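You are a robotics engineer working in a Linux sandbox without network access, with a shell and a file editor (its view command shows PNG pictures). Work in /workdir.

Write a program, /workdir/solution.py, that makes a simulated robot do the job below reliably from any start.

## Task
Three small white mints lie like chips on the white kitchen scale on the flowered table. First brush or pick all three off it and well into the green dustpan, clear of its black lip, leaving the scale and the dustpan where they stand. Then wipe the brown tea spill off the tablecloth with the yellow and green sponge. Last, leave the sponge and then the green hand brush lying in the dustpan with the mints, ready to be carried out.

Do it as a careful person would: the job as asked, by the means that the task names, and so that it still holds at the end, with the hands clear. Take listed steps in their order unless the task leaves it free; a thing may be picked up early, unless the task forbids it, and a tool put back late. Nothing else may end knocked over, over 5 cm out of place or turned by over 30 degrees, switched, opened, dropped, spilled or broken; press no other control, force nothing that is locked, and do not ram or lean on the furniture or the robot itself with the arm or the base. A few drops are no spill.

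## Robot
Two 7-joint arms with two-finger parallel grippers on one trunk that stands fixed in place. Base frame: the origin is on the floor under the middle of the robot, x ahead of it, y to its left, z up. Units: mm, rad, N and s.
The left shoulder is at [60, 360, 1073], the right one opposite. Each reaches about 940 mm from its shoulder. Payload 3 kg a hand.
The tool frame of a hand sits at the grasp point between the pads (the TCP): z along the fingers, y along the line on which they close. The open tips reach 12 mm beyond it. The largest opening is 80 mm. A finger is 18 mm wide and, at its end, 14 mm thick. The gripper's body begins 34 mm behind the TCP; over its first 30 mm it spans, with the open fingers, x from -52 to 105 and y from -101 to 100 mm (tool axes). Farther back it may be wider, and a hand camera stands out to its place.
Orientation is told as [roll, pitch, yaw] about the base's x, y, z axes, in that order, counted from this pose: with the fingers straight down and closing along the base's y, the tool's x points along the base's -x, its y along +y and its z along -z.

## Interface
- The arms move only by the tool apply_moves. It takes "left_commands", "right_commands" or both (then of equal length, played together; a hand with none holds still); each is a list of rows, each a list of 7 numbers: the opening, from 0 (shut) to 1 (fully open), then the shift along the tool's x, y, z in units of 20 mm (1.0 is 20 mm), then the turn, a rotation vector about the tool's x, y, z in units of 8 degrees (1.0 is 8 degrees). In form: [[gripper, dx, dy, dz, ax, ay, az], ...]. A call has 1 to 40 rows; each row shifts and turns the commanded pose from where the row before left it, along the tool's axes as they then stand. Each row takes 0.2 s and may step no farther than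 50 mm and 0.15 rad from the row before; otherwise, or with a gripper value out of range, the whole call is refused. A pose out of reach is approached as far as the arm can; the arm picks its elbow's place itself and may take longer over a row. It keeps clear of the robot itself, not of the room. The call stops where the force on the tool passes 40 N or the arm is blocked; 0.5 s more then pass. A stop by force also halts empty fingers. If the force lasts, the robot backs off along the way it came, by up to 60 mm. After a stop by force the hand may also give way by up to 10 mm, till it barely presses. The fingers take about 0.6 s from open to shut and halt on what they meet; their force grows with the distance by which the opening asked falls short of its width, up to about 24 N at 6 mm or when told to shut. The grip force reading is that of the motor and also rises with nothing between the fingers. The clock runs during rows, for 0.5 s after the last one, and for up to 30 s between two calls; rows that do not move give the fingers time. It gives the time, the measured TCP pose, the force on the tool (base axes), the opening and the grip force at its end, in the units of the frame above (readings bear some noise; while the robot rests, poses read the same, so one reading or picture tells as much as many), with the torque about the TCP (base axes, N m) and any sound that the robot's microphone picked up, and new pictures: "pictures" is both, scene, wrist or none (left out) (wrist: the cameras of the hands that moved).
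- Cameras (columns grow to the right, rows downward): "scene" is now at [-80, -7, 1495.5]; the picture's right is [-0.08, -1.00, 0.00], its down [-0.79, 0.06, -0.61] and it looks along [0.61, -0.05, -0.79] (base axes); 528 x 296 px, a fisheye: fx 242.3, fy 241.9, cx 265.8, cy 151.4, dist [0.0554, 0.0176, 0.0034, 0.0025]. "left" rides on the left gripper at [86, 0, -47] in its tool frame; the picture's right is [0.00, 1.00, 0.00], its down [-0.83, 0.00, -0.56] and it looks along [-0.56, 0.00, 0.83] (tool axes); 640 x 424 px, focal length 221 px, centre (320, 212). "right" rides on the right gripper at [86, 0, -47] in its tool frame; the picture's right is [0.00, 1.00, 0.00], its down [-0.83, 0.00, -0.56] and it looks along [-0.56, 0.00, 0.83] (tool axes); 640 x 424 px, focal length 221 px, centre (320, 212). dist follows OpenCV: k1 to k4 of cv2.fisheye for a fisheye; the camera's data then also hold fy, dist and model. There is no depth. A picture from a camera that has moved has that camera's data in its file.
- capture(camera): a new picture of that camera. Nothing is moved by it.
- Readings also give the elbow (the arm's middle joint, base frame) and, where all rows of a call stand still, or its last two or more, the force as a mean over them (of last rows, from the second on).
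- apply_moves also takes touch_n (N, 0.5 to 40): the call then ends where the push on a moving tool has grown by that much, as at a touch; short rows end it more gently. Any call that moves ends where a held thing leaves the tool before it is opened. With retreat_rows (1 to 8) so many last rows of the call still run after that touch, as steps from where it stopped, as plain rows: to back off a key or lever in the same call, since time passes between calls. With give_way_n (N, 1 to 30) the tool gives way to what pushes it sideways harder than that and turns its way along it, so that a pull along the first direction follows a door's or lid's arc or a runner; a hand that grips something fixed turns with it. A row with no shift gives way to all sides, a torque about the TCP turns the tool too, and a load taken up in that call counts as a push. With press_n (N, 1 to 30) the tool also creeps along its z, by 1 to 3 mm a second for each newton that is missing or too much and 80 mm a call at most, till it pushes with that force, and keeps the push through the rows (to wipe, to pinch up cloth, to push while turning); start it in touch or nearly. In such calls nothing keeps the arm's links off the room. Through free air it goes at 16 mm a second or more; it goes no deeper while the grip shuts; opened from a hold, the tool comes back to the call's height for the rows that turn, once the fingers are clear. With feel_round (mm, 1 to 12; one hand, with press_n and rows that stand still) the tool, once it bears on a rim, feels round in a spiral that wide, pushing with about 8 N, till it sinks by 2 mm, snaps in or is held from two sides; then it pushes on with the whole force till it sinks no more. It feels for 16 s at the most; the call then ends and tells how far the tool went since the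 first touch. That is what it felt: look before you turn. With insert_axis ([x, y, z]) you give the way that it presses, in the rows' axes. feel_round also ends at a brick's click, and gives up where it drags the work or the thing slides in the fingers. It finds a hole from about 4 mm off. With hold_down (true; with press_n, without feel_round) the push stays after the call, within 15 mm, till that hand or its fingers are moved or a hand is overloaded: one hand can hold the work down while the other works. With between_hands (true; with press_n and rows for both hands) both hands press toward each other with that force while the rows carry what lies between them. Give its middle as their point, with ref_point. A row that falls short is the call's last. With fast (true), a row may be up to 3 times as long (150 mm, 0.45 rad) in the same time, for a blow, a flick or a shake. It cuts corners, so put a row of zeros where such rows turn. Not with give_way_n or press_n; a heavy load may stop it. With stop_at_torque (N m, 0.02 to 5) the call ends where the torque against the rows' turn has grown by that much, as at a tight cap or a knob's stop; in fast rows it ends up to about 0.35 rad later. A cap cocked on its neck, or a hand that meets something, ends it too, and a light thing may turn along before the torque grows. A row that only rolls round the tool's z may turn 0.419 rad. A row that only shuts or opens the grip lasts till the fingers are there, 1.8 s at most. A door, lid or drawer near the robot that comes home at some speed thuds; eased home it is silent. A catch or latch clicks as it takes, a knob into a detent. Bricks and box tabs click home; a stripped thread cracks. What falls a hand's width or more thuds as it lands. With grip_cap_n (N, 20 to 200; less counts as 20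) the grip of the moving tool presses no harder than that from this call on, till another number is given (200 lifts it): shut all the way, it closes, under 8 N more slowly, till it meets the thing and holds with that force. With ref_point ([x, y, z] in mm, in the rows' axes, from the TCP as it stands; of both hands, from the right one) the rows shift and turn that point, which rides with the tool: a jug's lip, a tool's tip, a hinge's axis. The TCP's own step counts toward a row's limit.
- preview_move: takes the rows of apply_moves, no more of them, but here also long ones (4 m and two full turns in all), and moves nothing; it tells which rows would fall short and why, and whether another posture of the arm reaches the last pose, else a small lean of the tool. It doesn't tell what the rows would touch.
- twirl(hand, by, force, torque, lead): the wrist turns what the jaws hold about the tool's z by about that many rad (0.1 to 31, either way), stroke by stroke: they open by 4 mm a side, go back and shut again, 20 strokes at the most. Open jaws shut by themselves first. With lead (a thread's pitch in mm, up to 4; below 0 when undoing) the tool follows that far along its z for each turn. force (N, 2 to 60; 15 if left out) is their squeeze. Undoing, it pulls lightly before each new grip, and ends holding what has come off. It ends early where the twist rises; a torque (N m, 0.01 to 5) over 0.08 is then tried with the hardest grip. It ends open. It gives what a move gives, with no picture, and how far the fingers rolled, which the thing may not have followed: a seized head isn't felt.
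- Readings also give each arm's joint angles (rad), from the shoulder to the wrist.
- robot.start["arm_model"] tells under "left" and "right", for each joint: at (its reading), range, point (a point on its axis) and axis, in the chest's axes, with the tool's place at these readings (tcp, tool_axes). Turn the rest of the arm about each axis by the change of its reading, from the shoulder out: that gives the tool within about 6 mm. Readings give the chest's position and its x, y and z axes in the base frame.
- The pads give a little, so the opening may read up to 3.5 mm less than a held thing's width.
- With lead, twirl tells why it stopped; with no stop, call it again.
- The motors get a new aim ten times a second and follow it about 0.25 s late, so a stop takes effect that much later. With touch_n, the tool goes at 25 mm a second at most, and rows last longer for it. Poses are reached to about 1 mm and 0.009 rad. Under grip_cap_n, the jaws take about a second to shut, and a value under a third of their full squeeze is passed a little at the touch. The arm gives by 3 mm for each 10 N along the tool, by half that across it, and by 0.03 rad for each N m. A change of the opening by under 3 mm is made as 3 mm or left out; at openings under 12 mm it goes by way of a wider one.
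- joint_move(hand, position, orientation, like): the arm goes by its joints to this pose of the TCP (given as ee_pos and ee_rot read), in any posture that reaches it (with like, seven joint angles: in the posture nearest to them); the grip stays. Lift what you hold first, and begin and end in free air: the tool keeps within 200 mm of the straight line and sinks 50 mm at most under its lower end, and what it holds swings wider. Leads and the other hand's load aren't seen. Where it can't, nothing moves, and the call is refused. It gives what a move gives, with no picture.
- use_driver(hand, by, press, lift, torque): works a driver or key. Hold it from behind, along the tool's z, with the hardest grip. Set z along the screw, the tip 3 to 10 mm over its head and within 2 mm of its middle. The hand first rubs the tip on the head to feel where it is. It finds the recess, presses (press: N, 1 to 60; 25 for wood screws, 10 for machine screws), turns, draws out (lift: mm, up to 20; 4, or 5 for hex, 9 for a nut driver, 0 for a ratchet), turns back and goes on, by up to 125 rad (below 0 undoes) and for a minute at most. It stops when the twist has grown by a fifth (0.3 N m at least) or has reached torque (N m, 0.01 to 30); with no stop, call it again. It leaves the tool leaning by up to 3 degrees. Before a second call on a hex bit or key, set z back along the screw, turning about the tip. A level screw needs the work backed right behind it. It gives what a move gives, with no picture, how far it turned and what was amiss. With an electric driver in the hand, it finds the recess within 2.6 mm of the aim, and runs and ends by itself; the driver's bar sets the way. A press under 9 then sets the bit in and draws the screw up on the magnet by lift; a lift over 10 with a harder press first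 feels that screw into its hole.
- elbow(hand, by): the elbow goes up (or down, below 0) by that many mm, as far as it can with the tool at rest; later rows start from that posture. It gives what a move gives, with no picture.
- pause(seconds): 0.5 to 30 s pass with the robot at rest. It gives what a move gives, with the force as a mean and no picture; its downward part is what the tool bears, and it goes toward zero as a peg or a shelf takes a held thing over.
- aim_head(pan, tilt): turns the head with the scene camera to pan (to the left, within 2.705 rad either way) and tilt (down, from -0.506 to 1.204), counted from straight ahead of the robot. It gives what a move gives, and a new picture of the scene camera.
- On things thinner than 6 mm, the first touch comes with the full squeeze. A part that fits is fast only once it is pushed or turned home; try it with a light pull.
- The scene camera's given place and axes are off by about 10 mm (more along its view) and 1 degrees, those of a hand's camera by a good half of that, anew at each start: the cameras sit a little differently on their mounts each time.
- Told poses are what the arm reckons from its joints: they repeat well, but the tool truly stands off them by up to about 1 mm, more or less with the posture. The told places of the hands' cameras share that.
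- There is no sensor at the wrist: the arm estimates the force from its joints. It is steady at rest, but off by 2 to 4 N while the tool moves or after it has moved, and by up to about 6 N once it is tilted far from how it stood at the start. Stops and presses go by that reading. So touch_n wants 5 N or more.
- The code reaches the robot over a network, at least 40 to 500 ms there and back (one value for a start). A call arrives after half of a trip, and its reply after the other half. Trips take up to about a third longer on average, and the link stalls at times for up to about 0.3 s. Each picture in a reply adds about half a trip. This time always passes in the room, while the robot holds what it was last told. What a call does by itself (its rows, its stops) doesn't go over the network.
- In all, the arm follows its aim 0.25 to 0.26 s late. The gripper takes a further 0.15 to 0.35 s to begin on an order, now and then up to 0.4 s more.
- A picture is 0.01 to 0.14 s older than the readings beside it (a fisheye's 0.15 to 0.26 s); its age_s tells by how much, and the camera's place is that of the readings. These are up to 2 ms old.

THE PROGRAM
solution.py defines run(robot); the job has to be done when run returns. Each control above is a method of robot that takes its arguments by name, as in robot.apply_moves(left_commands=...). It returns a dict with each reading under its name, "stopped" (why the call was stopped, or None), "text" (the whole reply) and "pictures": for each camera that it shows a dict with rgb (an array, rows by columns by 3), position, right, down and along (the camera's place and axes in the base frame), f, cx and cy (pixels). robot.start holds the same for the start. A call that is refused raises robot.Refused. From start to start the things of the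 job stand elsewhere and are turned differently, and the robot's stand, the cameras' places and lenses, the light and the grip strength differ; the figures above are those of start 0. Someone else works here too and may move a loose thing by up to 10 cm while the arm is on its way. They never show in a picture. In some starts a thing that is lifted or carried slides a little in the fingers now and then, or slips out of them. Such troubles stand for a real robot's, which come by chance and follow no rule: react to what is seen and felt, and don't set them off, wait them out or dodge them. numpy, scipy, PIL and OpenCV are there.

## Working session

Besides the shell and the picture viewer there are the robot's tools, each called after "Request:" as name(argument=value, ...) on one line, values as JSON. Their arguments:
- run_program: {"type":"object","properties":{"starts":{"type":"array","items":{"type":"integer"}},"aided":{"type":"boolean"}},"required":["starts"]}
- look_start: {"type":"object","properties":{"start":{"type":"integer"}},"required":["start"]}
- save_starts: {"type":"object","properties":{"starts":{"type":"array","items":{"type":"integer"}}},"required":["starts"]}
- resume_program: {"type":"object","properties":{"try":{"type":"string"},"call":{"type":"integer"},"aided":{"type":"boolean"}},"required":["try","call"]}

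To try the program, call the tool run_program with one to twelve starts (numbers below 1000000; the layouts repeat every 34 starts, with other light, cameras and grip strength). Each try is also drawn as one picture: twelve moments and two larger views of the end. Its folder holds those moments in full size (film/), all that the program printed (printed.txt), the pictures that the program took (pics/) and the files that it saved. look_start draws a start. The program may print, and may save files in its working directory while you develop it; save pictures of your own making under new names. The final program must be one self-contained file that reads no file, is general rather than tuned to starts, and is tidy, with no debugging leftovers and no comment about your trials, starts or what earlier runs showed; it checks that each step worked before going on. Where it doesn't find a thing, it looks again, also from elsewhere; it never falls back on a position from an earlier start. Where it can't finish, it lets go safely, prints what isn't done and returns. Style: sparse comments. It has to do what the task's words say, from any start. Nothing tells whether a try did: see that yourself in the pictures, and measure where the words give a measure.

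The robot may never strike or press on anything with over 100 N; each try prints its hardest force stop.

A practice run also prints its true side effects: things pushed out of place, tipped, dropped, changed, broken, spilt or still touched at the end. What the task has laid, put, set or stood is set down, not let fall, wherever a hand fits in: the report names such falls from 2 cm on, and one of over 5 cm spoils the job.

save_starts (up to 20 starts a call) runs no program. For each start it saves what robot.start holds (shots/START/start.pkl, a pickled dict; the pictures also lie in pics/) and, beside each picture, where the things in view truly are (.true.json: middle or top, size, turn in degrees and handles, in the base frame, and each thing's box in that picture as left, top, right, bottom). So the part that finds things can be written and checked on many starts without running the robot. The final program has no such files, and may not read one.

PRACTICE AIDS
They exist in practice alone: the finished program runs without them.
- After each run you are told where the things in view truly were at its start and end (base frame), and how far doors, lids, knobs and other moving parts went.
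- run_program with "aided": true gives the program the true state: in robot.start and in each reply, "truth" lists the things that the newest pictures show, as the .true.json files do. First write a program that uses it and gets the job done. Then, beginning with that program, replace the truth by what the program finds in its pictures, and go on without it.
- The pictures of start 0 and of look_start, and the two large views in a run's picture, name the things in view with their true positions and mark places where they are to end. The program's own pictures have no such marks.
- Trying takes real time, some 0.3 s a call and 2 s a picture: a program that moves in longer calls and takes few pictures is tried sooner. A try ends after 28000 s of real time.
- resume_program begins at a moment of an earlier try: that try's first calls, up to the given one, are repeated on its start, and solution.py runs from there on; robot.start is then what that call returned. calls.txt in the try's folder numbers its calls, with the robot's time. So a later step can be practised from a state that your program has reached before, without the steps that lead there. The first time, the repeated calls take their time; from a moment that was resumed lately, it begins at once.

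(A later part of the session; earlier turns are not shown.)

```bash
cd /workdir && ls && ls runs dev && wc -l src/*.py && cat build.sh && cat src/a_core.py
```

```text
build.sh
dev
pics
runs
shots
solution.py
src
start0
dev:
base.py
cal0.py
cal1.py
e1.py
e2.py
e3.py
e4.py
h.py
hook.py
m.png
m2.png
mont.py
moves.py
shotm.py
sub.py
summ.py
t1.py
t10.py
t11.py
t12.py
t13.py
t2.py
t3.py
t4.py
t5.py
t6.py
t7.py
t8.py
t9.py
vm.py
wire.py
x_left.pkl
x_right.pkl

runs:
002_start5
003_start0
004_start0
005_start0
006_start1
006_start10
006_start11
006_start12
006_start13
006_start16
006_start34
006_start4
006_start5
006_start6
007_start0
007_start13
007_start5
008_start1
008_start12
008_start13
008_start2
008_start3
008_start4
008_start5
008_start6
008_start8
008_start9
  199 src/a_core.py
  341 src/b_see.py
  417 src/c_job.py
  957 total
#!/bin/bash
cd /workdir
{ cat src/a_core.py; cat src/b_see.py; echo; cat src/c_job.py; for f in "$@"; do cat $f; done; } > solution.py
python -c "import ast;ast.parse(open('/workdir/solution.py').read())" && wc -l solution.py
"""Put three mints in the dustpan, wipe up the tea, then leave the sponge and the brush in the pan.

Lengths are in mm and angles in degrees. Both hand cameras are first calibrated on the cloth's
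pattern. The things are then found by fitting their shapes to colour maps, and every hand pose is
chosen by its clearance from those shapes.
"""
import functools
import itertools
from dataclasses import dataclass, replace

import cv2
import numpy as np
from scipy import ndimage
from scipy.optimize import least_squares, minimize
from scipy.spatial.transform import Rotation

OPEN = 80.0
TIP = 12.0
DOWN = np.diag([-1.0, 1.0, -1.0])
CAMERA = np.array([86.0, 0.0, -47.0])
UP = np.array([0.0, 0.0, 1.0])
MIDDLE = np.array([650.0, 0.0, 750.0])


class GiveUp(Exception):
    """A step cannot be finished."""


class Setback(Exception):
    """An attempt went wrong; it is worth looking and trying again."""


def wrap(angle):
    return (angle + 180.0) % 360.0 - 180.0


def turn(yaw):
    c, s = np.cos(np.radians(yaw)), np.sin(np.radians(yaw))
    return np.array([[c, -s, 0.0], [s, c, 0.0], [0.0, 0.0, 1.0]])


def heading(v):
    return float(np.degrees(np.arctan2(v[1], v[0])))


def apart(a, b):
    return float(np.hypot(a[0] - b[0], a[1] - b[1]))


@functools.cache
def outline(x0, x1, y0, y1, z):
    """Points round a level rectangle."""
    xs, ys = (np.linspace(a, b, int(abs(b - a) / 5.0) + 2) for a, b in ((x0, x1), (y0, y1)))
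    return np.array([(x, y, z) for x in xs for y in (y0, y1)] + [(x, y, z) for x in (x0, x1) for y in ys])


@functools.cache
def hand_points(gap):
    """The parts of the hand that lead the way down, in the tool's frame."""
    fingers = [outline(-9, 9, side * gap / 2, side * (gap / 2 + thick), z)
               for side in (-1, 1) for z, thick in ((TIP, 14), (-4, 18), (-20, 26))]
    return np.concatenate(fingers + [outline(-26, 26, -101, 101, -34), outline(-52, 105, -21, 21, -34)])


@dataclass(frozen=True)
class Pose:
    """A hand pose. The yaw is not wrapped; a positive pitch raises the hand's camera."""
    at: np.ndarray
    yaw: float
    pitch: float = 0.0

    @property
    def axes(self):
        c, s = np.cos(np.radians(self.pitch)), np.sin(np.radians(self.pitch))
        return turn(self.yaw) @ DOWN @ np.array([[c, 0.0, s], [0.0, 1.0, 0.0], [-s, 0.0, c]])

    def world(self, points):
        return points @ self.axes.T + self.at

    def local(self, points):
        return (points - self.at) @ self.axes

    def level(self, z):
        return replace(self, at=np.array([self.at[0], self.at[1], z]))

    def raised(self, dz):
        return self.level(self.at[2] + dz)

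    def toward(self, other, t):
        return Pose(self.at + t * (other.at - self.at), self.yaw + t * (other.yaw - self.yaw),
                    self.pitch + t * (other.pitch - self.pitch))


class Arm:
    def __init__(self, robot, name):
        self.robot, self.name, self.reading = robot, name, robot.start
        self.side = 1.0 if name == "left" else -1.0
        model = robot.start["arm_model"][name]
        joints, tcp = np.array(model["point"]), np.array(model["tcp"])
        tool_z = np.array(model["tool_axes"])[2]
        self.shoulder = joints[0] + robot.start["chest position"]
        self.span = np.linalg.norm(joints[3] - joints[0]) + np.linalg.norm(joints[4] - joints[3])
        self.length = float((tcp - joints[5]) @ tool_z)
        self.crank = float(np.linalg.norm(tcp - joints[5] - self.length * tool_z))
        self.roll_range = np.degrees(model["range"][6])
        self.opening = OPEN
        self.mount = np.zeros(6)
        self.load = None

    def read(self, key):
        return self.reading[f"{self.name}_{key}"]

    @property
    def gap(self):
        return self.read("finger_gap")

    @property
    def axes(self):
        return Rotation.from_euler("xyz", self.read("ee_rot")).as_matrix() @ DOWN

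    @property
    def pose(self):
        at, axes = np.array(self.read("ee_pos")), self.axes
        by_joint = self.bearing(at) + self.side * np.degrees(self.read("joint angles")[6])
        yaw = by_joint + wrap(heading(axes[:, 1]) - 90.0 - by_joint)
        return Pose(at, yaw, float(np.degrees(np.arcsin(axes[2, 0]))))

    @property
    def still(self):
        return [self.opening / OPEN] + [0.0] * 6

    def bearing(self, point):
        return heading(point - self.shoulder)

    def slack(self, pose):
        """What is left of the arm's reach (mm) or of its wrist's roll (degrees), whichever is less."""
        axes = pose.axes
        to_flange = pose.at - self.length * axes[:, 2] - self.shoulder
        x, y, z = to_flange @ axes
        reach = self.span - np.hypot(np.hypot(x, y) - self.crank, z)
        rough = self.side * (pose.yaw - heading(to_flange))
        roll = rough + wrap(self.side * heading((-x, -y)) - rough)
        return min(reach, roll - self.roll_range[0], self.roll_range[1] - roll)

    def rows(self, path, step):
        rows, last, axes = [], self.pose, self.axes
        at = last.at
        for goal in path:
            swing = np.hypot(goal.yaw - last.yaw, goal.pitch - last.pitch)
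            count = int(max(np.linalg.norm(goal.at - last.at) / step, swing / 7.0)) + 1
            for k in range(1, count + 1):
                pose = last.toward(goal, k / count)
                spin = Rotation.from_matrix(axes.T @ pose.axes).as_rotvec(degrees=True)
                shift = (pose.at - at) @ axes
                rows.append([float(v) for v in (self.opening / OPEN, *shift / 20.0, *spin / 8.0)])
                at, axes = pose.at, pose.axes
            rows.append(self.still)
            last = goal
        return rows + [self.still]

    def send(self, rows, **options):
        for first in range(0, len(rows), 40):
            commands = {f"{self.name}_commands": rows[first:first + 40]}
            self.reading = self.robot.apply_moves(**commands, **options)
            if self.reading["stopped"]:
                break
        return self.reading["stopped"]

    def move(self, *path, step=40.0, **options):
        """Follow the path; returns why the arm stopped, or None."""
        return self.send(self.rows(path, step), **options)

    def arrived(self, goal, within=5.0):
        pose = self.pose
        return np.linalg.norm(pose.at - goal.at) < within and abs(pose.yaw - goal.yaw) < within

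    def grip(self, opening, force=20.0):
        self.opening = opening
        self.send([self.still], grip_cap_n=force)

    def holding(self):
        soft = self.load.thing.shape.name == "sponge"
        return self.read("grip_force") > 2.0 if soft else self.gap > 2.5

    def look(self):
        return View(self, self.robot.capture(camera=self.name)["pictures"][self.name])

    def viewpoint(self, target, yaw, pitch, height):
        """A reachable pose at this height, turned much as asked, that shows the target clear of the fingers."""
        asked = Pose(np.zeros(3), yaw, pitch)
        farthest = Pose(np.zeros(3), self.bearing(target), -15.0)
        for t in np.linspace(0.0, 1.0, 11):
            pose = asked.toward(farthest, t).level(height)
            camera = pose.world(CAMERA)
            ahead = np.tan(np.radians((8.0 if self.load else 22.0) - pose.pitch)) * (camera[2] - target[2])
            pose = replace(pose, at=target - camera - turn(pose.yaw) @ (ahead, 0.0, 0.0)).level(height)
            if self.slack(pose) > 15.0:
                break
        return pose
```

```bash
cd /workdir && cat src/b_see.py
```

```text
def ramp(value, low, high):
    return np.clip((value - low) / (high - low), 0.0, 1.0)


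def grid(centre, half, step, z):
    """Points of a level plane; rows run along x and columns along y."""
    hx, hy = np.broadcast_to(half, 2)
    xs = centre[0] + step * np.arange(-int(hx / step), int(hx / step) + 1)
    ys = centre[1] + step * np.arange(-int(hy / step), int(hy / step) + 1)
    return np.stack(np.broadcast_arrays(xs[:, None], ys[None, :], float(z)), -1)


class View:
    """A hand camera's picture as colour maps that can be read at points in space."""

    def __init__(self, arm, picture):
        self.arm, self.hand = arm, arm.pose
        self.focal, self.centre = picture["f"], np.array([picture["cx"], picture["cy"]])
        self.told_at = np.array(picture["position"])
        self.told_axes = np.stack([picture["right"], picture["down"], picture["along"]], 1)
        r, g, b = np.log(cv2.GaussianBlur(picture["rgb"].astype(np.float32), (0, 0), 0.7) + 4.0).transpose(2, 0, 1)
        self.open = np.zeros(g.shape, np.float32)
        self.open[2:int(self.centre[1] + 0.27 * self.focal), 2:-2] = 1.0
        if arm.load:
            outline = self.pixels(arm.load.placed(arm.pose).corners(12.0)).clip(-2000, 2000).astype(np.int32)
            cv2.fillConvexPoly(self.open, cv2.convexHull(outline), 0.0)
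        red, blue = r - g, b - g
        pink = ramp(red, 0.22, 0.32) * ramp(blue, -0.08, 0.02)
        cloth = (pink * self.open > 0.5) & (red > 0.5)
        light = g - np.median(g[cloth] if cloth.sum() > 500 else g)
        brown = 0.15 * red - blue
        brown -= np.median(brown[cloth] if cloth.sum() > 500 else brown)
        grey = ramp(np.abs(red), 0.22, 0.1) * ramp(np.abs(blue), 0.25, 0.15)
        self.maps = {
            "light": light, "red": red, "blue": blue, "pink": pink, "brown": brown, "grey": grey,
            "green": ramp(red, 0.02, -0.14) * ramp(blue, -0.04, -0.14),
            "yellow": ramp(red, 0.0, 0.1) * ramp(red, 0.55, 0.45) * ramp(blue, -0.5, -0.7),
            "white": grey * ramp(light, 0.35, 0.7),
            "pure": ramp(red, 0.12, 0.06) * ramp(light, 0.75, 0.9),
            "black": grey * ramp(light, 0.5, 0.2),
            "solid": 1.0 - ramp(red, 0.0, 0.08) * ramp(blue, -0.16, -0.08) * ramp(light, -0.9, -0.6),
        }

    def frame(self, mount=None):
        mount = self.arm.mount if mount is None else mount
        axes = self.told_axes @ Rotation.from_rotvec(mount[3:] / 300.0).as_matrix()
        return self.told_at + self.told_axes @ mount[:3], axes

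    def pixels(self, points):
        at, axes = self.frame()
        local = (points - at) @ axes
        return self.centre + self.focal * local[..., :2] / np.maximum(local[..., 2:], 1e-3)

    def ground(self, pixels, z, mount=None):
        at, axes = self.frame(mount)
        rays = np.c_[(pixels - self.centre) / self.focal, np.ones(len(pixels))] @ axes.T
        return at + rays * (z - at[2]) / rays[:, 2:]

    def read(self, name, points):
        """The map at a 2-D array of points, NaN where they are out of sight."""
        pixels = np.clip(self.pixels(points), -9.0, 9999.0).astype(np.float32)
        seen = cv2.remap(self.open, pixels, None, cv2.INTER_NEAREST) > 0.5
        return np.where(seen, cv2.remap(self.maps[name], pixels, None, cv2.INTER_LINEAR), np.nan)


def match_cloth(views, z, search):
    """Pixel pairs at which two views show the same patch of the cloth's pattern."""
    plane, half = grid((650.0, 0.0), (330.0, 600.0), 1.5, z), 12
    window, margin = (2 * half + 1,) * 2, half + search
    images, usable = [], []
    for view in views:
        light = view.read("light", plane)
        images.append(np.exp(np.nan_to_num(light)))
        pink = cv2.blur(np.nan_to_num(view.read("pink", plane)), window)
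        usable.append((cv2.blur(np.float32(np.isnan(light)), window) < 1e-3) & (pink > 0.25) & (pink < 0.85))
    pairs = []
    for a, b in itertools.combinations(range(len(views)), 2):
        both = (usable[a] & usable[b])[margin:-margin:16, margin:-margin:16]
        found = []
        for i, j in np.argwhere(both) * 16 + margin:
            fit = cv2.matchTemplate(images[b][i - margin:i + margin + 1, j - margin:j + margin + 1],
                                    images[a][i - half:i + half + 1, j - half:j + half + 1], cv2.TM_CCOEFF_NORMED)
            u, v = np.unravel_index(fit.argmax(), fit.shape)
            if fit[u, v] > 0.88 and 0 < min(u, v) and max(u, v) < 2 * search:
                shift = np.r_[summit(fit, u, v) - search, 0.0]
                found.append((plane[i, j], plane[i, j] + 1.5 * shift))
        if found:
            first, second = np.swapaxes(found, 0, 1)
            pairs.append((views[a], views[a].pixels(first), views[b], views[b].pixels(second)))
    return pairs


def summit(image, i, j):
    """The place of a peak between the pixels."""
    lines = image[i - 1:i + 2, j], image[i, j - 1:j + 2]
    return np.array([i, j]) + [(a - c) / min(2.0 * (a - 2.0 * b + c), -1e-9) for a, b, c in lines]


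def calibrate(arms, views, z):
    """Correct the cameras' mounts so that all views agree on the cloth; returns the table's height."""
    def misfit(x, pairs):
        mounts = dict(zip(arms, x[1:].reshape(-1, 6)))
        gaps = [(a.ground(p, x[0], mounts[a.arm]) - b.ground(q, x[0], mounts[b.arm]))[:, :2].ravel()
                for a, p, b, q in pairs]
        return np.concatenate(gaps + [0.02 * x[1:]])

    for search in (14, 4):
        pairs = match_cloth(views, z, search)
        if sum(len(pair[1]) for pair in pairs) < 60:
            return None
        guess = np.concatenate([[z]] + [arm.mount for arm in arms])
        x = least_squares(misfit, guess, args=(pairs,), loss="cauchy").x
        z = float(x[0])
        for arm, mount in zip(arms, x[1:].reshape(-1, 6)):
            arm.mount = mount
    return z


def hull(views, name, plane, pick=np.fmin):
    """A colour map on a plane as all views show it (or, with np.fmax, as any does)."""
    return pick.reduce([view.read(name, plane) for view in views])


def layer(name, z, *areas, pick=np.fmin):
    """Probes on one level. An area is (weight, x0, x1, y0, y1) and covers those before it."""
    points = grid((1.0, 1.0), 240.0, 2.0, 0.0).reshape(-1, 3)[:, :2]
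    weights = np.zeros(len(points))
    for weight, x0, x1, y0, y1 in areas:
        weights[np.all((points > (x0, y0)) & (points < (x1, y1)), 1)] = weight
    return name, z, pick, points[weights != 0], weights[weights != 0]


@dataclass(frozen=True, eq=False)
class Shape:
    """How a thing looks (layers) and the room it takes (boxes: x0, x1, y0, y1, bottom, top at x0, top at x1)."""
    name: str
    layers: tuple
    boxes: tuple
    period: int = 360
    loose: float = OPEN


MINT = Shape("mint", (), ((-7, 7, -7, 7, 0, 6, 6),), loose=26.0)
SCALE = Shape("scale", (
    layer("white", 18, (-2, -120, 120, -94, 94), (1, -110, 110, -84, 84), (-3, 78, 94, 48, 62)),
), ((-110, 110, -85, 85, 0, 18, 18), (74, 98, 43, 67, 18, 22, 22)))
PAN = Shape("dustpan", (
    layer("black", 2, (-1, 156, 224, -130, 130), (1, 168, 214, -120, 120)),
    layer("green", 3, (0.2, 10, 166, -114, 114), (-0.3, 170, 214, -120, 120)),
    layer("green", 47, (-1, -14, 50, -134, 134), (1, -2, 50, -122, 122), (0, -14, 0, -16, 16)),
    layer("green", 57, (-1, -136, -14, -20, 20), (1, -126, -14, -10, 10)),
), ((0, 213, -122, 122, 0, 3, 3), (-3, 13, -123, 123, 0, 47, 47), (-130, 6, -12, 12, 35, 65, 53),
    (0, 50, 119, 123, 0, 47, 47), (50, 200, 119, 123, 0, 47, 3),
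    (0, 50, -123, -119, 0, 47, 47), (50, 200, -123, -119, 0, 47, 3)))
SPONGE = Shape("sponge", (
    layer("green", 31, (-1, -56, 56, -42, 42), (1, -44, 44, -30, 30)),
), ((-45, 45, -30, 30, 0, 32, 32),), period=180, loose=74.0)
BRUSH = Shape("brush", (
    layer("green", 54, (-1, -20, 152, -28, 28), (1, -20, 142, -18, 18)),
    layer("green", 68, (-0.8, -152, -24, -20, 20), (1.5, -140, -24, -10, 10)),
    layer("solid", 20, (0.5, -6, 130, -14, 14), (-0.3, -140, -30, -14, 14)),
), ((-20, 142, -19, 19, 0, 63, 61), (-142, -20, -11, 11, 53, 78, 70)), loose=54.0)


@dataclass(frozen=True, eq=False)
class Thing:
    shape: Shape
    at: np.ndarray
    yaw: float
    score: float = 1.0

    def world(self, points):
        return np.asarray(points, float) @ turn(self.yaw).T + self.at

    def local(self, points):
        return (points - self.at) @ turn(self.yaw)

    def corners(self, margin):
        return self.world([corner for x0, x1, y0, y1, bottom, *tops in self.shape.boxes for corner in itertools.product(
            (x0 - margin, x1 + margin), (y0 - margin, y1 + margin), (bottom, max(tops)))])

    def underside(self):
        return self.world(np.concatenate([outline(x0, x1, y0 * part, y1 * part, z)
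                                          for x0, x1, y0, y1, z, *_ in self.shape.boxes for part in (0.3, 1.0)]))

    def top(self, points, margin=0.0):
        """The thing's height at these points when it is widened by the margin."""
        x, y, _ = self.local(points).T
        top = np.full(len(points), -np.inf)
        for x0, x1, y0, y1, _, z0, z1 in self.shape.boxes:
            inside = (x > x0 - margin) & (x < x1 + margin) & (y > y0 - margin) & (y < y1 + margin)
            top = np.where(inside, np.maximum(top, np.interp(x, (x0, x1), (z0, z1))), top)
        return top + self.at[2]

    def distance(self, points, floor):
        """The points' distance from those parts of the thing that rise above the floor."""
        x, y, z = self.local(points).T
        distance = np.full(len(points), np.inf)
        for x0, x1, y0, y1, _, z0, z1 in self.shape.boxes:
            if self.at[2] + max(z0, z1) > floor:
                aside = np.hypot(x - x.clip(x0, x1), y - y.clip(y0, y1))
                above = z - np.interp(x, (x0, x1), (z0, z1))
                distance = np.minimum(distance, np.hypot(aside, above.clip(0.0)))
        return distance


@dataclass(frozen=True)
class Load:
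    """A thing as it was grasped, with the hand's pose at that time."""
    thing: Thing
    grasp: Pose

    def placed(self, pose):
        spin = pose.yaw - self.grasp.yaw
        return replace(self.thing, at=pose.at + turn(spin) @ (self.thing.at - self.grasp.at), yaw=self.thing.yaw + spin)

    def poses(self, at, yaw):
        """The hand poses, whole turns apart, that put the thing there."""
        spins = wrap(yaw - self.thing.yaw) + np.array([-360.0, 0.0, 360.0])
        at = at + turn(spins[0]) @ (self.grasp.at - self.thing.at)
        return [Pose(at, self.grasp.yaw + spin, self.grasp.pitch) for spin in spins]


def fit(shape, views, centre, half):
    """The best place for the shape within `half` of the centre; its score is 1 for a perfect match."""
    def evidence(middle, reach, step):
        planes = [grid(middle, reach, step, centre[2] + z) for _, z, *_ in shape.layers]
        images = [np.nan_to_num(2.0 * hull(views, name, plane, pick) - 1.0)
                  for (name, _, pick, *_), plane in zip(shape.layers, planes)]
        return planes[0], images

    size = max(np.linalg.norm(points, axis=1).max() for *_, points, _ in shape.layers)
    rim = int(size / 4.0) + 1
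    plane, images = evidence(centre, np.add(half, 4.0 * rim), 4.0)
    best = (-np.inf,)
    for yaw in range(0, shape.period, 4):
        total = 0.0
        for image, (*_, points, weights) in zip(images, shape.layers):
            kernel = np.zeros((2 * rim + 1,) * 2, np.float32)
            np.add.at(kernel, tuple(np.rint(points @ turn(yaw)[:2, :2].T / 4.0).astype(int).T + rim), weights)
            total = total + cv2.matchTemplate(image, kernel, cv2.TM_CCORR)
        i, j = np.unravel_index(total.argmax(), total.shape)
        best = max(best, (total[i, j], *plane[i + rim, j + rim, :2], yaw))

    plane, sharp = evidence(best[1:3], size + 15.0, 1.0)
    soft = [cv2.GaussianBlur(image, (0, 0), 2.0) for image in sharp]

    def score(change, images):
        x, y, yaw = change + best[1:]
        return sum(weights @ ndimage.map_coordinates(
            image, (points @ turn(yaw)[:2, :2].T + (x, y) - plane[0, 0, :2]).T, order=1)
            for image, (*_, points, weights) in zip(images, shape.layers))

    change = minimize(lambda c: -score(c, soft), np.zeros(3), method="Nelder-Mead",
                      options={"initial_simplex": 3.0 * np.eye(4)[:, :3] - 0.75, "xatol": 0.1, "fatol": 1.0}).x
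    x, y, yaw = change + best[1:]
    whole = sum(np.abs(weights).sum() for *_, weights in shape.layers)
    return Thing(shape, np.array([x, y, centre[2]]), wrap(yaw), score(change, sharp) / whole)


def rim_contrast(view, plane):
    """How much brighter a mint-sized disc is than its rim, in 12 directions from the least to the most."""
    light = view.read("light", plane)
    contrast = []
    for angle in range(0, 360, 30):
        way = turn(angle)[1::-1, 0]
        inner, outer = (cv2.warpAffine(light, np.c_[np.eye(2), radius * way], light.shape[::-1], borderValue=np.nan)
                        for radius in (4.5, 8.0))
        contrast.append(np.clip(inner - outer, -0.08, 0.2))
    return np.sort(np.nan_to_num(contrast), axis=0)


def peaks(image, plane, least):
    """The plane's points at which the image peaks above `least`, the highest first, with their values."""
    places = np.argwhere(((image == ndimage.maximum_filter(image, 15)) & (image > least))[1:-1, 1:-1]) + 1
    found = [(plane[0, 0] + np.r_[summit(image, i, j), 0.0], float(image[i, j])) for i, j in places]
    return sorted(found, key=lambda peak: -peak[1])


def heights(things, plane, table, margin=0.0):
    """The height of the table and of what stands on it, at the plane's points."""
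    tops = [thing.top(plane.reshape(-1, 3), margin) for thing in things]
    return np.max(tops, axis=0).clip(table).reshape(plane.shape[:2])


def find_mints(views, things, table, centre, half):
    """Bright white discs on the table and on the flat tops of things, the clearest first."""
    support = heights(things, grid(centre, half, 1.0, table), table)
    mints = []
    for level in (0, 3, 18, 32):
        plane = grid(centre, half, 1.0, table + level + 6.0)
        here = np.abs(support - table - level) < 1.0
        if here.any():
            scores = [rim_contrast(view, plane)[:4].mean(0) for view in views]
            if level == 0:
                scores = [score * cv2.blur(np.nan_to_num(view.read("pure", plane)), (7, 7)) for score, view in zip(scores, views)]
            else:
                scores = [score * (view.read("grey", plane) > 0.5) for score, view in zip(scores, views)]
            agreed = np.sort(scores, axis=0)[-2] * here
            mints += [Thing(MINT, at - 6.0 * UP, 0.0, score) for at, score in peaks(agreed, plane, 0.07)]
    mints.sort(key=lambda mint: -mint.score)
    return [mint for k, mint in enumerate(mints) if all(apart(mint.at, other.at) > 11.0 for other in mints[:k])]


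def tea_map(views, things, plane):
    """How brown the bare cloth is, NaN where it is hidden or out of sight."""
    table = plane[0, 0, 2]
    bare = heights(things, plane, table, 6.0) <= table
    maps = []
    for view in views:
        ray = view.frame()[0] - plane
        ray /= ray[..., 2:]
        free = bare & np.all([heights(things, plane + z * ray, table, 4.0) < table + z for z in (12, 25, 45, 60)], 0)
        maps.append(np.where(free, view.read("brown", plane), np.nan))
    return np.ma.median(np.ma.masked_invalid(maps), axis=0).filled(np.nan)


def find_spill(views, things, table):
    """The points of the largest patch of browned cloth that has clean cloth round it."""
    plane = grid(MIDDLE, (240.0, 420.0), 3.0, table)
    brown = tea_map(views, things, plane)
    pink = np.nan_to_num(hull(views, "pink", plane, np.fmax))
    red = np.nan_to_num(hull(views, "red", plane, np.fmax))
    labels, count = ndimage.label(ndimage.binary_opening(brown > 0.12, iterations=2))
    best, spill = 40.0, None
    for patch in (labels == k for k in range(1, count + 1)):
        rim = ndimage.binary_dilation(patch, iterations=5) & ~ndimage.binary_dilation(patch, iterations=2)
        clean = np.mean(np.abs(brown[rim]) < 0.08) * ramp(pink[rim].mean(), 0.1, 0.4)
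        weight = clean ** 2 * np.sum((np.abs(brown[patch] - 0.28) < 0.12) & (np.abs(red[patch] - 0.7) < 0.25))
        if weight > best:
            best, spill = weight, plane[patch]
    return spill


def still_there(thing, view):
    """Whether what the view shows of the thing's top has the thing's colour."""
    name, z, _, points, weights = thing.shape.layers[0]
    inner = 0.9 * points[weights > 0] + 0.1 * points[weights > 0].mean(0)
    colour = view.read(name, thing.world(np.insert(inner, 2, z, axis=1))[None])
    return np.sum(colour < 0.3) <= 0.08 * np.isfinite(colour).sum()
```

```bash
cd /workdir && cat src/c_job.py
```

```text
# Directions (yaw from the arm's bearing, pitch) from which things are looked at, in turn.
SIGHTS = ((0, 28), (-80, 14), (100, 22), (40, 0), (160, 20), (-40, 24), (70, 8))
SPONGE_PLACE = (121.0, -56.0, 76.0)
BRUSH_PLACE = (74.0, 32.0, -104.0)


class Job:
    def __init__(self, robot):
        self.robot = robot
        self.left, self.right = Arm(robot, "left"), Arm(robot, "right")
        self.arm = self.left
        self.table = MIDDLE[2]
        self.sights = itertools.cycle(SIGHTS)
        self.things = {}
        self.mints = []
        self.spill = self.tea = None

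    # Moving

    def room(self, poses, gap, floor, load=None):
        """For each pose, the clearance of the hand and its load from all that rises above the floor."""
        points = np.array([pose.world(hand_points(gap)) for pose in poses])
        if load:
            points = np.concatenate([points, [load.placed(pose).underside() for pose in poses]], 1)
        distances = [thing.distance(points.reshape(-1, 3), floor + 1.0) for thing in (*self.things.values(), *self.mints)]
        return np.min(distances + [np.full(points[..., 0].size, 99.0)], axis=0).reshape(len(poses), -1).min(1)

    def choose(self, arm, options, gap, floor, load=None, enough=12.0):
        """Of (pose, cost) options, the reachable pose with the most clearance for its cost."""
        best, merit = None, -np.inf
        for pose, cost in sorted(options, key=lambda option: option[1]):
            if enough - cost <= merit:
                break
            if arm.slack(pose) > 6.0 and arm.slack(pose.raised(70.0)) > 6.0:
                room = min(self.room([pose], gap, floor, load)[0], enough)
                if room > 2.0 and room - cost > merit:
                    best, merit = pose, room - cost
        return best

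    def go(self, goal, **options):
        """Move straight to the goal, minding the load; returns why the hand stopped short, or None."""
        arm = self.arm
        for _ in range(8):
            stopped = arm.move(goal, **options)
            shifted = "left the tool" in (stopped or "")
            if shifted:
                arm.send([arm.still] * 5)
            if arm.load and not arm.holding():
                raise Setback(f"the {arm.load.thing.shape.name} slipped out")
            if not shifted:
                break
        return stopped

    def travel(self, goal):
        """Take the hand to the goal over whatever stands between, a load as low as that allows."""
        arm, start = self.arm, self.arm.pose
        count = int(apart(start.at, goal.at) / 10.0 + abs(goal.yaw - start.yaw) / 5.0) + 2
        way = [start.toward(goal, t) for t in np.linspace(0.0, 1.0, count)]
        z = min(start.at[2], goal.at[2])
        if count > 3:
            z = max(z, arm.load.grasp.at[2] + 20.0 if arm.load else self.table + 110.0)
        while self.room([pose.level(z) for pose in way], arm.opening, self.table, arm.load).min() < 14.0:
            z += 4.0
        for pose in [pose.level(z) for pose in (start, goal) if pose.at[2] < z - 1.0] + [goal]:
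            if self.go(pose, step=24.0 if arm.load else 40.0):
                raise Setback(f"the {arm.name} hand met something on its way")

    def lower(self, goal, early, force=6.0):
        """Go straight down to the goal or to a touch, which must not come more than `early` above it."""
        arm = self.arm
        touched = self.go(goal.raised(early + 8.0), step=4.0, touch_n=force + 2.0) or self.go(goal, step=1.5, touch_n=force)
        if arm.pose.at[2] > goal.at[2] + early or apart(arm.pose.at, goal.at) > 5.0:
            raise Setback(f"the {arm.name} hand did not get down")
        return touched

    def rise(self, by):
        self.arm.move(self.arm.pose.raised(by), step=15.0)

    def park(self, arm):
        rest = Pose(np.array([350.0, arm.side * 500.0, 1080.0]), 0.0)
        if not arm.arrived(rest, 20.0):
            arm.move(arm.pose.level(max(arm.pose.at[2], self.table + 190.0)), rest)

    def use(self, arm):
        self.park(self.right if arm is self.left else self.left)
        self.arm = arm

    def release(self, z):
        """Open the hand, and take its load to be below it, at this height."""
        arm = self.arm
        thing, held = arm.load.placed(arm.pose), arm.holding()
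        thing, arm.load = replace(thing, at=np.array([*thing.at[:2], z])), None
        arm.grip(thing.shape.loose)
        if thing.shape is not MINT:
            self.things[thing.shape.name] = thing
        elif held:
            self.mints.append(thing)
        self.rise(60.0)

    def put_back(self):
        load = self.arm.load
        self.travel(load.grasp.raised(40.0))
        self.go(load.grasp.raised(-3.0), step=2.0, touch_n=8.0)
        self.release(load.thing.at[2])

    # Looking

    def observe(self, target, count, height=180.0):
        """Views of the target from directions that differ from call to call."""
        arm, views = self.arm, []
        sights = [(arm.bearing(target) - arm.side * yaw, pitch) for yaw, pitch in itertools.islice(self.sights, count)]
        sights.sort(reverse=bool(arm.pose.yaw > np.mean(sights, axis=0)[0]))
        for yaw, pitch in sights:
            self.travel(arm.viewpoint(target, yaw, pitch, self.table + height))
            views.append(arm.look())
        return views

    def sweep(self, height):
        views = []
        for arm, y in ((self.left, 130.0), (self.right, -190.0)):
            self.use(arm)
            views += self.observe(np.array([610.0, y, self.table]), 4, height)
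        return views

    def survey(self):
        views = []
        for height in (260.0, 310.0, 220.0):
            views += self.sweep(height)
            table = calibrate((self.left, self.right), views, self.table)
            if table is None:
                continue
            self.table = table
            if all([self.recognise(shape, views) for shape in (SCALE, PAN, SPONGE, BRUSH)]):
                self.spill = self.tea = find_spill(views, self.things.values(), table)
                if self.spill is not None:
                    return
        missing = {"scale", "dustpan", "sponge", "brush"} - set(self.things)
        raise GiveUp(f"cannot find the {', '.join(missing) or 'tea'}")

    def recognise(self, shape, views):
        found = fit(shape, views, np.array([*MIDDLE[:2], self.table]), (280.0, 460.0))
        if found.score > 0.62:
            self.things[shape.name] = found
        return found.score > 0.62

    def locate(self, shape):
        """Find a thing afresh: where it was last seen, else anywhere on the table."""
        last = self.things[shape.name].at
        if not (self.recognise(shape, self.observe(last, 3, 220.0)) or self.recognise(shape, self.observe(last, 4, 280.0))):
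            arm = self.arm
            views = self.sweep(280.0)
            self.use(arm)
            if not self.recognise(shape, views):
                raise Setback(f"cannot see the {shape.name}")
        return self.things[shape.name]

    def look_for_mints(self, centre, half, count=3):
        views = self.observe(centre, count, 170.0)
        seen = find_mints(views, self.things.values(), self.table, centre, half)
        elsewhere = [mint for mint in self.mints if np.abs(mint.at - centre)[:2].max() > half - 5.0]
        self.mints = (elsewhere + [mint for mint in seen if all(apart(mint.at, m.at) > 11.0 for m in elsewhere)])[:3]

    # The mints

    def binned(self, mint):
        x, y, z = self.things["dustpan"].local(mint.at)
        return 0.0 < x < 125.0 and abs(y) < 120.0 and z < 10.0

    def in_pan(self, x, y, yaw):
        """A place and yaw on the pan's floor: x from its back wall, y from its middle toward the robot's side."""
        pan = self.things["dustpan"]
        side = np.sign(pan.local(np.zeros(3))[1])
        return pan.world((x, side * y, 3.0)), pan.yaw + side * yaw

    def upright_poses(self, arm, at):
        """Options for a hand at this point, the nearly upright and untwisted ones first."""
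        easy = arm.bearing(at) - 45.0 * arm.side
        return [(Pose(at, easy + swing, pitch), 0.004 * abs(swing) + 0.3 * abs(pitch))
                for swing in range(-160, 161, 8) for pitch in (0.0, 8.0, -8.0, 16.0)]

    def mint_place(self, arm):
        """A pose that sets a mint into the pan's near back corner, clear of where the brush will lie."""
        head = replace(BRUSH, boxes=BRUSH.boxes[:1])
        brush, options = Thing(head, *self.in_pan(*BRUSH_PLACE)), []
        for x, y in itertools.product(range(26, 101, 6), range(44, 105, 6)):
            at = self.in_pan(x, y, 0.0)[0]
            spare = brush.distance(at[None], 0.0)[0]
            if spare > 12.0 and all(apart(at, mint.at) > 19.0 for mint in self.mints):
                cost = 0.03 * x + 0.3 * max(32.0 - spare, 0.0)
                options += [(pose, cost + extra) for pose, extra in self.upright_poses(arm, at + (TIP + 5.0) * UP)]
        return self.choose(arm, options, 26.0, self.table + 3.0, enough=6.0)

    def pick_mint(self, mint):
        self.mints.remove(mint)
        at = mint.at + (TIP + 1.2) * UP
        for arm, opening in itertools.product((self.right, self.left), (36.0, 26.0)):
            grasp = self.choose(arm, self.upright_poses(arm, at), opening, mint.at[2])
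            if grasp and self.mint_place(arm):
                break
        else:
            raise GiveUp("a mint lies where the hands cannot get at it")
        self.use(arm)
        arm.opening = opening
        self.travel(grasp.raised(42.0))
        if rim_contrast(arm.look(), grid(mint.at, 10.0, 1.0, mint.at[2] + 6.0))[-4, 9:12, 9:12].max() < 0.08:
            raise Setback("the mint is no longer there")
        if self.lower(grasp, 3.0):
            self.rise(1.5)
        arm.grip(0.0)
        if not 2.5 < arm.gap < 17.0:
            arm.grip(opening)
            raise Setback("the fingers missed the mint")
        arm.load = Load(mint, arm.pose)

    def put_mint(self):
        arm = self.arm
        goal = self.mint_place(arm)
        if goal is None:
            raise GiveUp("there is no room for a mint in the dustpan")
        self.travel(goal.raised(30.0))
        self.lower(goal, 6.0)
        self.release(self.table + 3.0)

    def search_mints(self, last_at):
        """Look in the likely places, then all over the work area, until three mints are known."""
        scale, pan = self.things["scale"].at, self.things["dustpan"].world((100.0, 0.0, 0.0))
        likely = [last_at, scale, pan] if apart(last_at, scale) > 90.0 else [scale, pan]
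        around = [np.array([x, y, self.table]) for x in (last_at[0] - 90, last_at[0] + 110) for y in (-330, -130, 70, 270)]
        for centre in likely + sorted(around, key=lambda centre: apart(centre, last_at)):
            if len(self.mints) == 3:
                return
            self.use(self.left if centre[1] > 60.0 else self.right)
            self.look_for_mints(centre, 135.0)
        if len(self.mints) < 3:
            raise Setback("cannot find all three mints")

    def clear_mints(self):
        while True:
            if not self.arm.load:
                self.search_mints(self.arm.pose.at if self.mints else self.things["scale"].at)
                strays = [mint for mint in self.mints if not self.binned(mint)]
                if not strays:
                    self.use(self.left)
                    self.look_for_mints(self.things["dustpan"].world((80.0, 0.0, 0.0)), 135.0)
                    if sum(map(self.binned, self.mints)) == 3:
                        return
                    raise Setback("not all mints are seen in the dustpan")
                self.pick_mint(min(strays, key=lambda mint: apart(mint.at, self.things["dustpan"].at)))
            self.put_mint()

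    # The sponge and the brush

    def grasp(self, thing, options, opening, closed):
        arm = self.arm
        options = [(pose, cost + abs(pose.yaw + 30.0) / 100.0) for pose, cost in options]
        pose = self.choose(arm, options, opening, thing.at[2])
        if pose is None:
            raise GiveUp(f"the {thing.shape.name} lies where the hand cannot get at it")
        arm.opening = opening
        self.travel(pose.raised(60.0))
        if not still_there(thing, arm.look()):
            raise Setback(f"the {thing.shape.name} has moved")
        self.lower(pose, 4.0)
        arm.grip(closed, 40.0)
        # The pads draw the thing into line with the hand.
        pose = arm.pose
        yaw = thing.yaw + wrap(2.0 * (pose.yaw - thing.yaw)) / 2.0
        at = pose.level(thing.at[2]).at - turn(yaw) @ (thing.local(pose.at)[0], 0.0, 0.0)
        arm.load = Load(replace(self.things.pop(thing.shape.name), at=at, yaw=yaw), pose)
        if not arm.holding():
            raise Setback(f"the fingers missed the {thing.shape.name}")

    def take_sponge(self):
        if not self.arm.load:
            self.use(self.left)
            sponge = self.locate(SPONGE)
            options = [(Pose(sponge.world((x, 0.0, z)), sponge.yaw + spin + twist), 0.2 * (abs(x) + abs(twist)) + 1.5 * (z - 26))
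                       for x in range(-18, 19, 6) for z in (26, 30, 34)
                       for spin in range(-360, 361, 180) for twist in range(-15, 16, 5)]
            self.grasp(sponge, options, OPEN, 40.0)

    def strokes_along(self, tea, yaw, broadside):
        """Parallel strokes, clear of all things, that rub the most of the tea; and the share that they miss."""
        arm, frame = self.arm, Thing(SPONGE, tea.mean(0), yaw)
        length, width = (30.0, 45.0) if broadside else (45.0, 30.0)
        u, v, _ = frame.local(tea).T
        along, strokes = np.arange(u.min() - 24.0, u.max() + 25.0, 8.0), []
        for lane in np.arange(v.min() - 8.0, v.max() + 9.0, 6.0):
            places = frame.world([(x, lane, -3.0) for x in along])
            poses = [max(arm.load.poses(at, yaw + 90.0 * broadside), key=arm.slack) for at in places]
            free = np.array([arm.slack(pose) > 8.0 for pose in poses])
            if free.any():
                free &= self.room(poses, arm.opening, self.table, arm.load) > 6.0
            for (run,) in ndimage.find_objects(ndimage.label(free)[0]):
                first, last = along[run][[0, -1]]
                rubbed = ramp(np.minimum(last, u + length) - np.maximum(first, u - length), 2.0, 25.0)
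                strokes.append((poses[run][0], poses[run][-1], rubbed * ramp(width - np.abs(v - lane), 1.0, 7.0)))
        chosen, wet = [], np.ones(len(tea))
        while strokes and len(chosen) < 3:
            start, end, rubbed = strokes.pop(np.argmax([np.minimum(wet, stroke[2]).sum() for stroke in strokes]))
            if np.minimum(wet, rubbed).mean() < 0.002:
                break
            chosen.append((start, end))
            wet = (wet - rubbed).clip(0.0)
        return chosen, wet.mean()

    def plan_strokes(self, tea):
        plans = [self.strokes_along(tea, yaw, broadside) for yaw in range(0, 360, 15) for broadside in (False, True)]
        costs = [missed + sum(0.005 + abs(start.yaw - self.arm.pose.yaw) / 2e4 for start, _ in strokes)
                 for strokes, missed in plans]
        return plans[np.argmin(costs)][0]

    def tea_left(self):
        """The points of the spill and its surroundings that are still brown."""
        middle = self.spill.mean(0)
        plane = grid(middle, np.abs(self.spill - middle)[:, :2].max(0) + 25.0, 2.0, self.table)
        wetted = tuple(np.rint((self.spill - plane[0, 0])[:, :2].T / 2.0).astype(int))
        views = []
        for _ in range(5):
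            views += self.observe(middle, 1, 125.0)
            brown = tea_map(views, self.things.values(), plane)
            if len(views) > 1 and np.isnan(brown[wetted]).mean() < 0.01:
                return plane[ndimage.binary_opening(brown > 0.1, np.ones((2, 2)))]
        raise Setback("cannot see the whole of the spill")

    def wipe(self):
        self.take_sponge()
        for _ in range(5):
            strokes = self.plan_strokes(self.tea)
            if not strokes:
                raise GiveUp("the sponge cannot get at the tea")
            for start, end in strokes:
                self.travel(start.raised(24.0))
                self.lower(start.raised(-5.0), 14.0)
                z = self.arm.pose.at[2] - 3.0
                start, end = start.level(z), end.level(z)
                if any(self.go(pose, step=10.0) for pose in (start, end, start, end, start)):
                    raise Setback("a stroke was stopped")
            self.tea = self.tea_left()
            if len(self.tea) < 5:
                return
        raise GiveUp("some tea does not come off")

    def set_down(self, place):
        """Set the load down in the pan, as near to its place as there is room."""
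        arm, load = self.arm, self.arm.load
        options = [(pose, 0.25 * np.hypot(x, y) + 0.15 * abs(spin))
                   for x in range(-24, 25, 4) for y in range(-12, 25, 4) for spin in range(-16, 17, 4)
                   for yaw in range(0, 360, load.thing.shape.period)
                   for pose in load.poses(*self.in_pan(*np.add(place, (x, y, yaw + spin))))]
        goal = self.choose(arm, options, load.thing.shape.loose, self.table + 3.0, load, 9.0)
        if goal is None:
            raise GiveUp(f"there is no room for the {load.thing.shape.name} in the dustpan")
        self.travel(goal.raised(30.0))
        self.lower(goal.raised(-8.0), 20.0, 8.0)
        self.release(self.table + 3.0)

    def stow_sponge(self):
        self.take_sponge()
        self.set_down(SPONGE_PLACE)

    def stow_brush(self):
        if not self.arm.load:
            self.use(self.left)
            brush = self.locate(BRUSH)
            options = [(Pose(brush.world((x, 0.0, 53.0)), brush.yaw + spin, pitch), 0.1 * abs(x - 35) + 0.2 * abs(pitch))
                       for x in range(5, 81, 10) for pitch in (0, -6, 6, -12, 12, 20) for spin in range(-360, 361, 180)]
            self.grasp(brush, options, 62.0, 0.0)
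        self.set_down(BRUSH_PLACE)

    # The whole job

    def recover(self):
        """Get the hand empty and clear, ready to look again."""
        arm = self.arm
        if arm.load and arm.holding():
            try:
                return self.put_back()
            except Setback:
                if arm.holding():
                    self.arm.move(arm.pose.level(self.table + TIP), step=2.0, touch_n=6.0)
        if arm.load:
            self.release(self.table)
        else:
            self.rise(40.0)

    def attempt(self, step, tries):
        for _ in range(tries):
            try:
                return step()
            except Setback as setback:
                print(f"Setback: {setback}")
                self.recover()
        raise GiveUp("there were too many setbacks")

    def withdraw(self):
        if self.arm.load:
            self.recover()
        self.park(self.left)
        self.park(self.right)


def run(robot):
    job = Job(robot)
    steps = [("finding the things", job.survey, 2),
             ("putting the mints in the dustpan", job.clear_mints, 12),
             ("wiping up the tea", job.wipe, 6),
             ("leaving the sponge in the dustpan", job.stow_sponge, 6),
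             ("leaving the brush in the dustpan", job.stow_brush, 6)]
    try:
        while steps:
            job.attempt(*steps[0][1:])
            print(f"Done: {steps.pop(0)[0]}")
    except (GiveUp, robot.Refused) as reason:
        print(f"Stopped, as {reason}. Not done: {'; '.join(name for name, *_ in steps)}.")
    job.withdraw()
```

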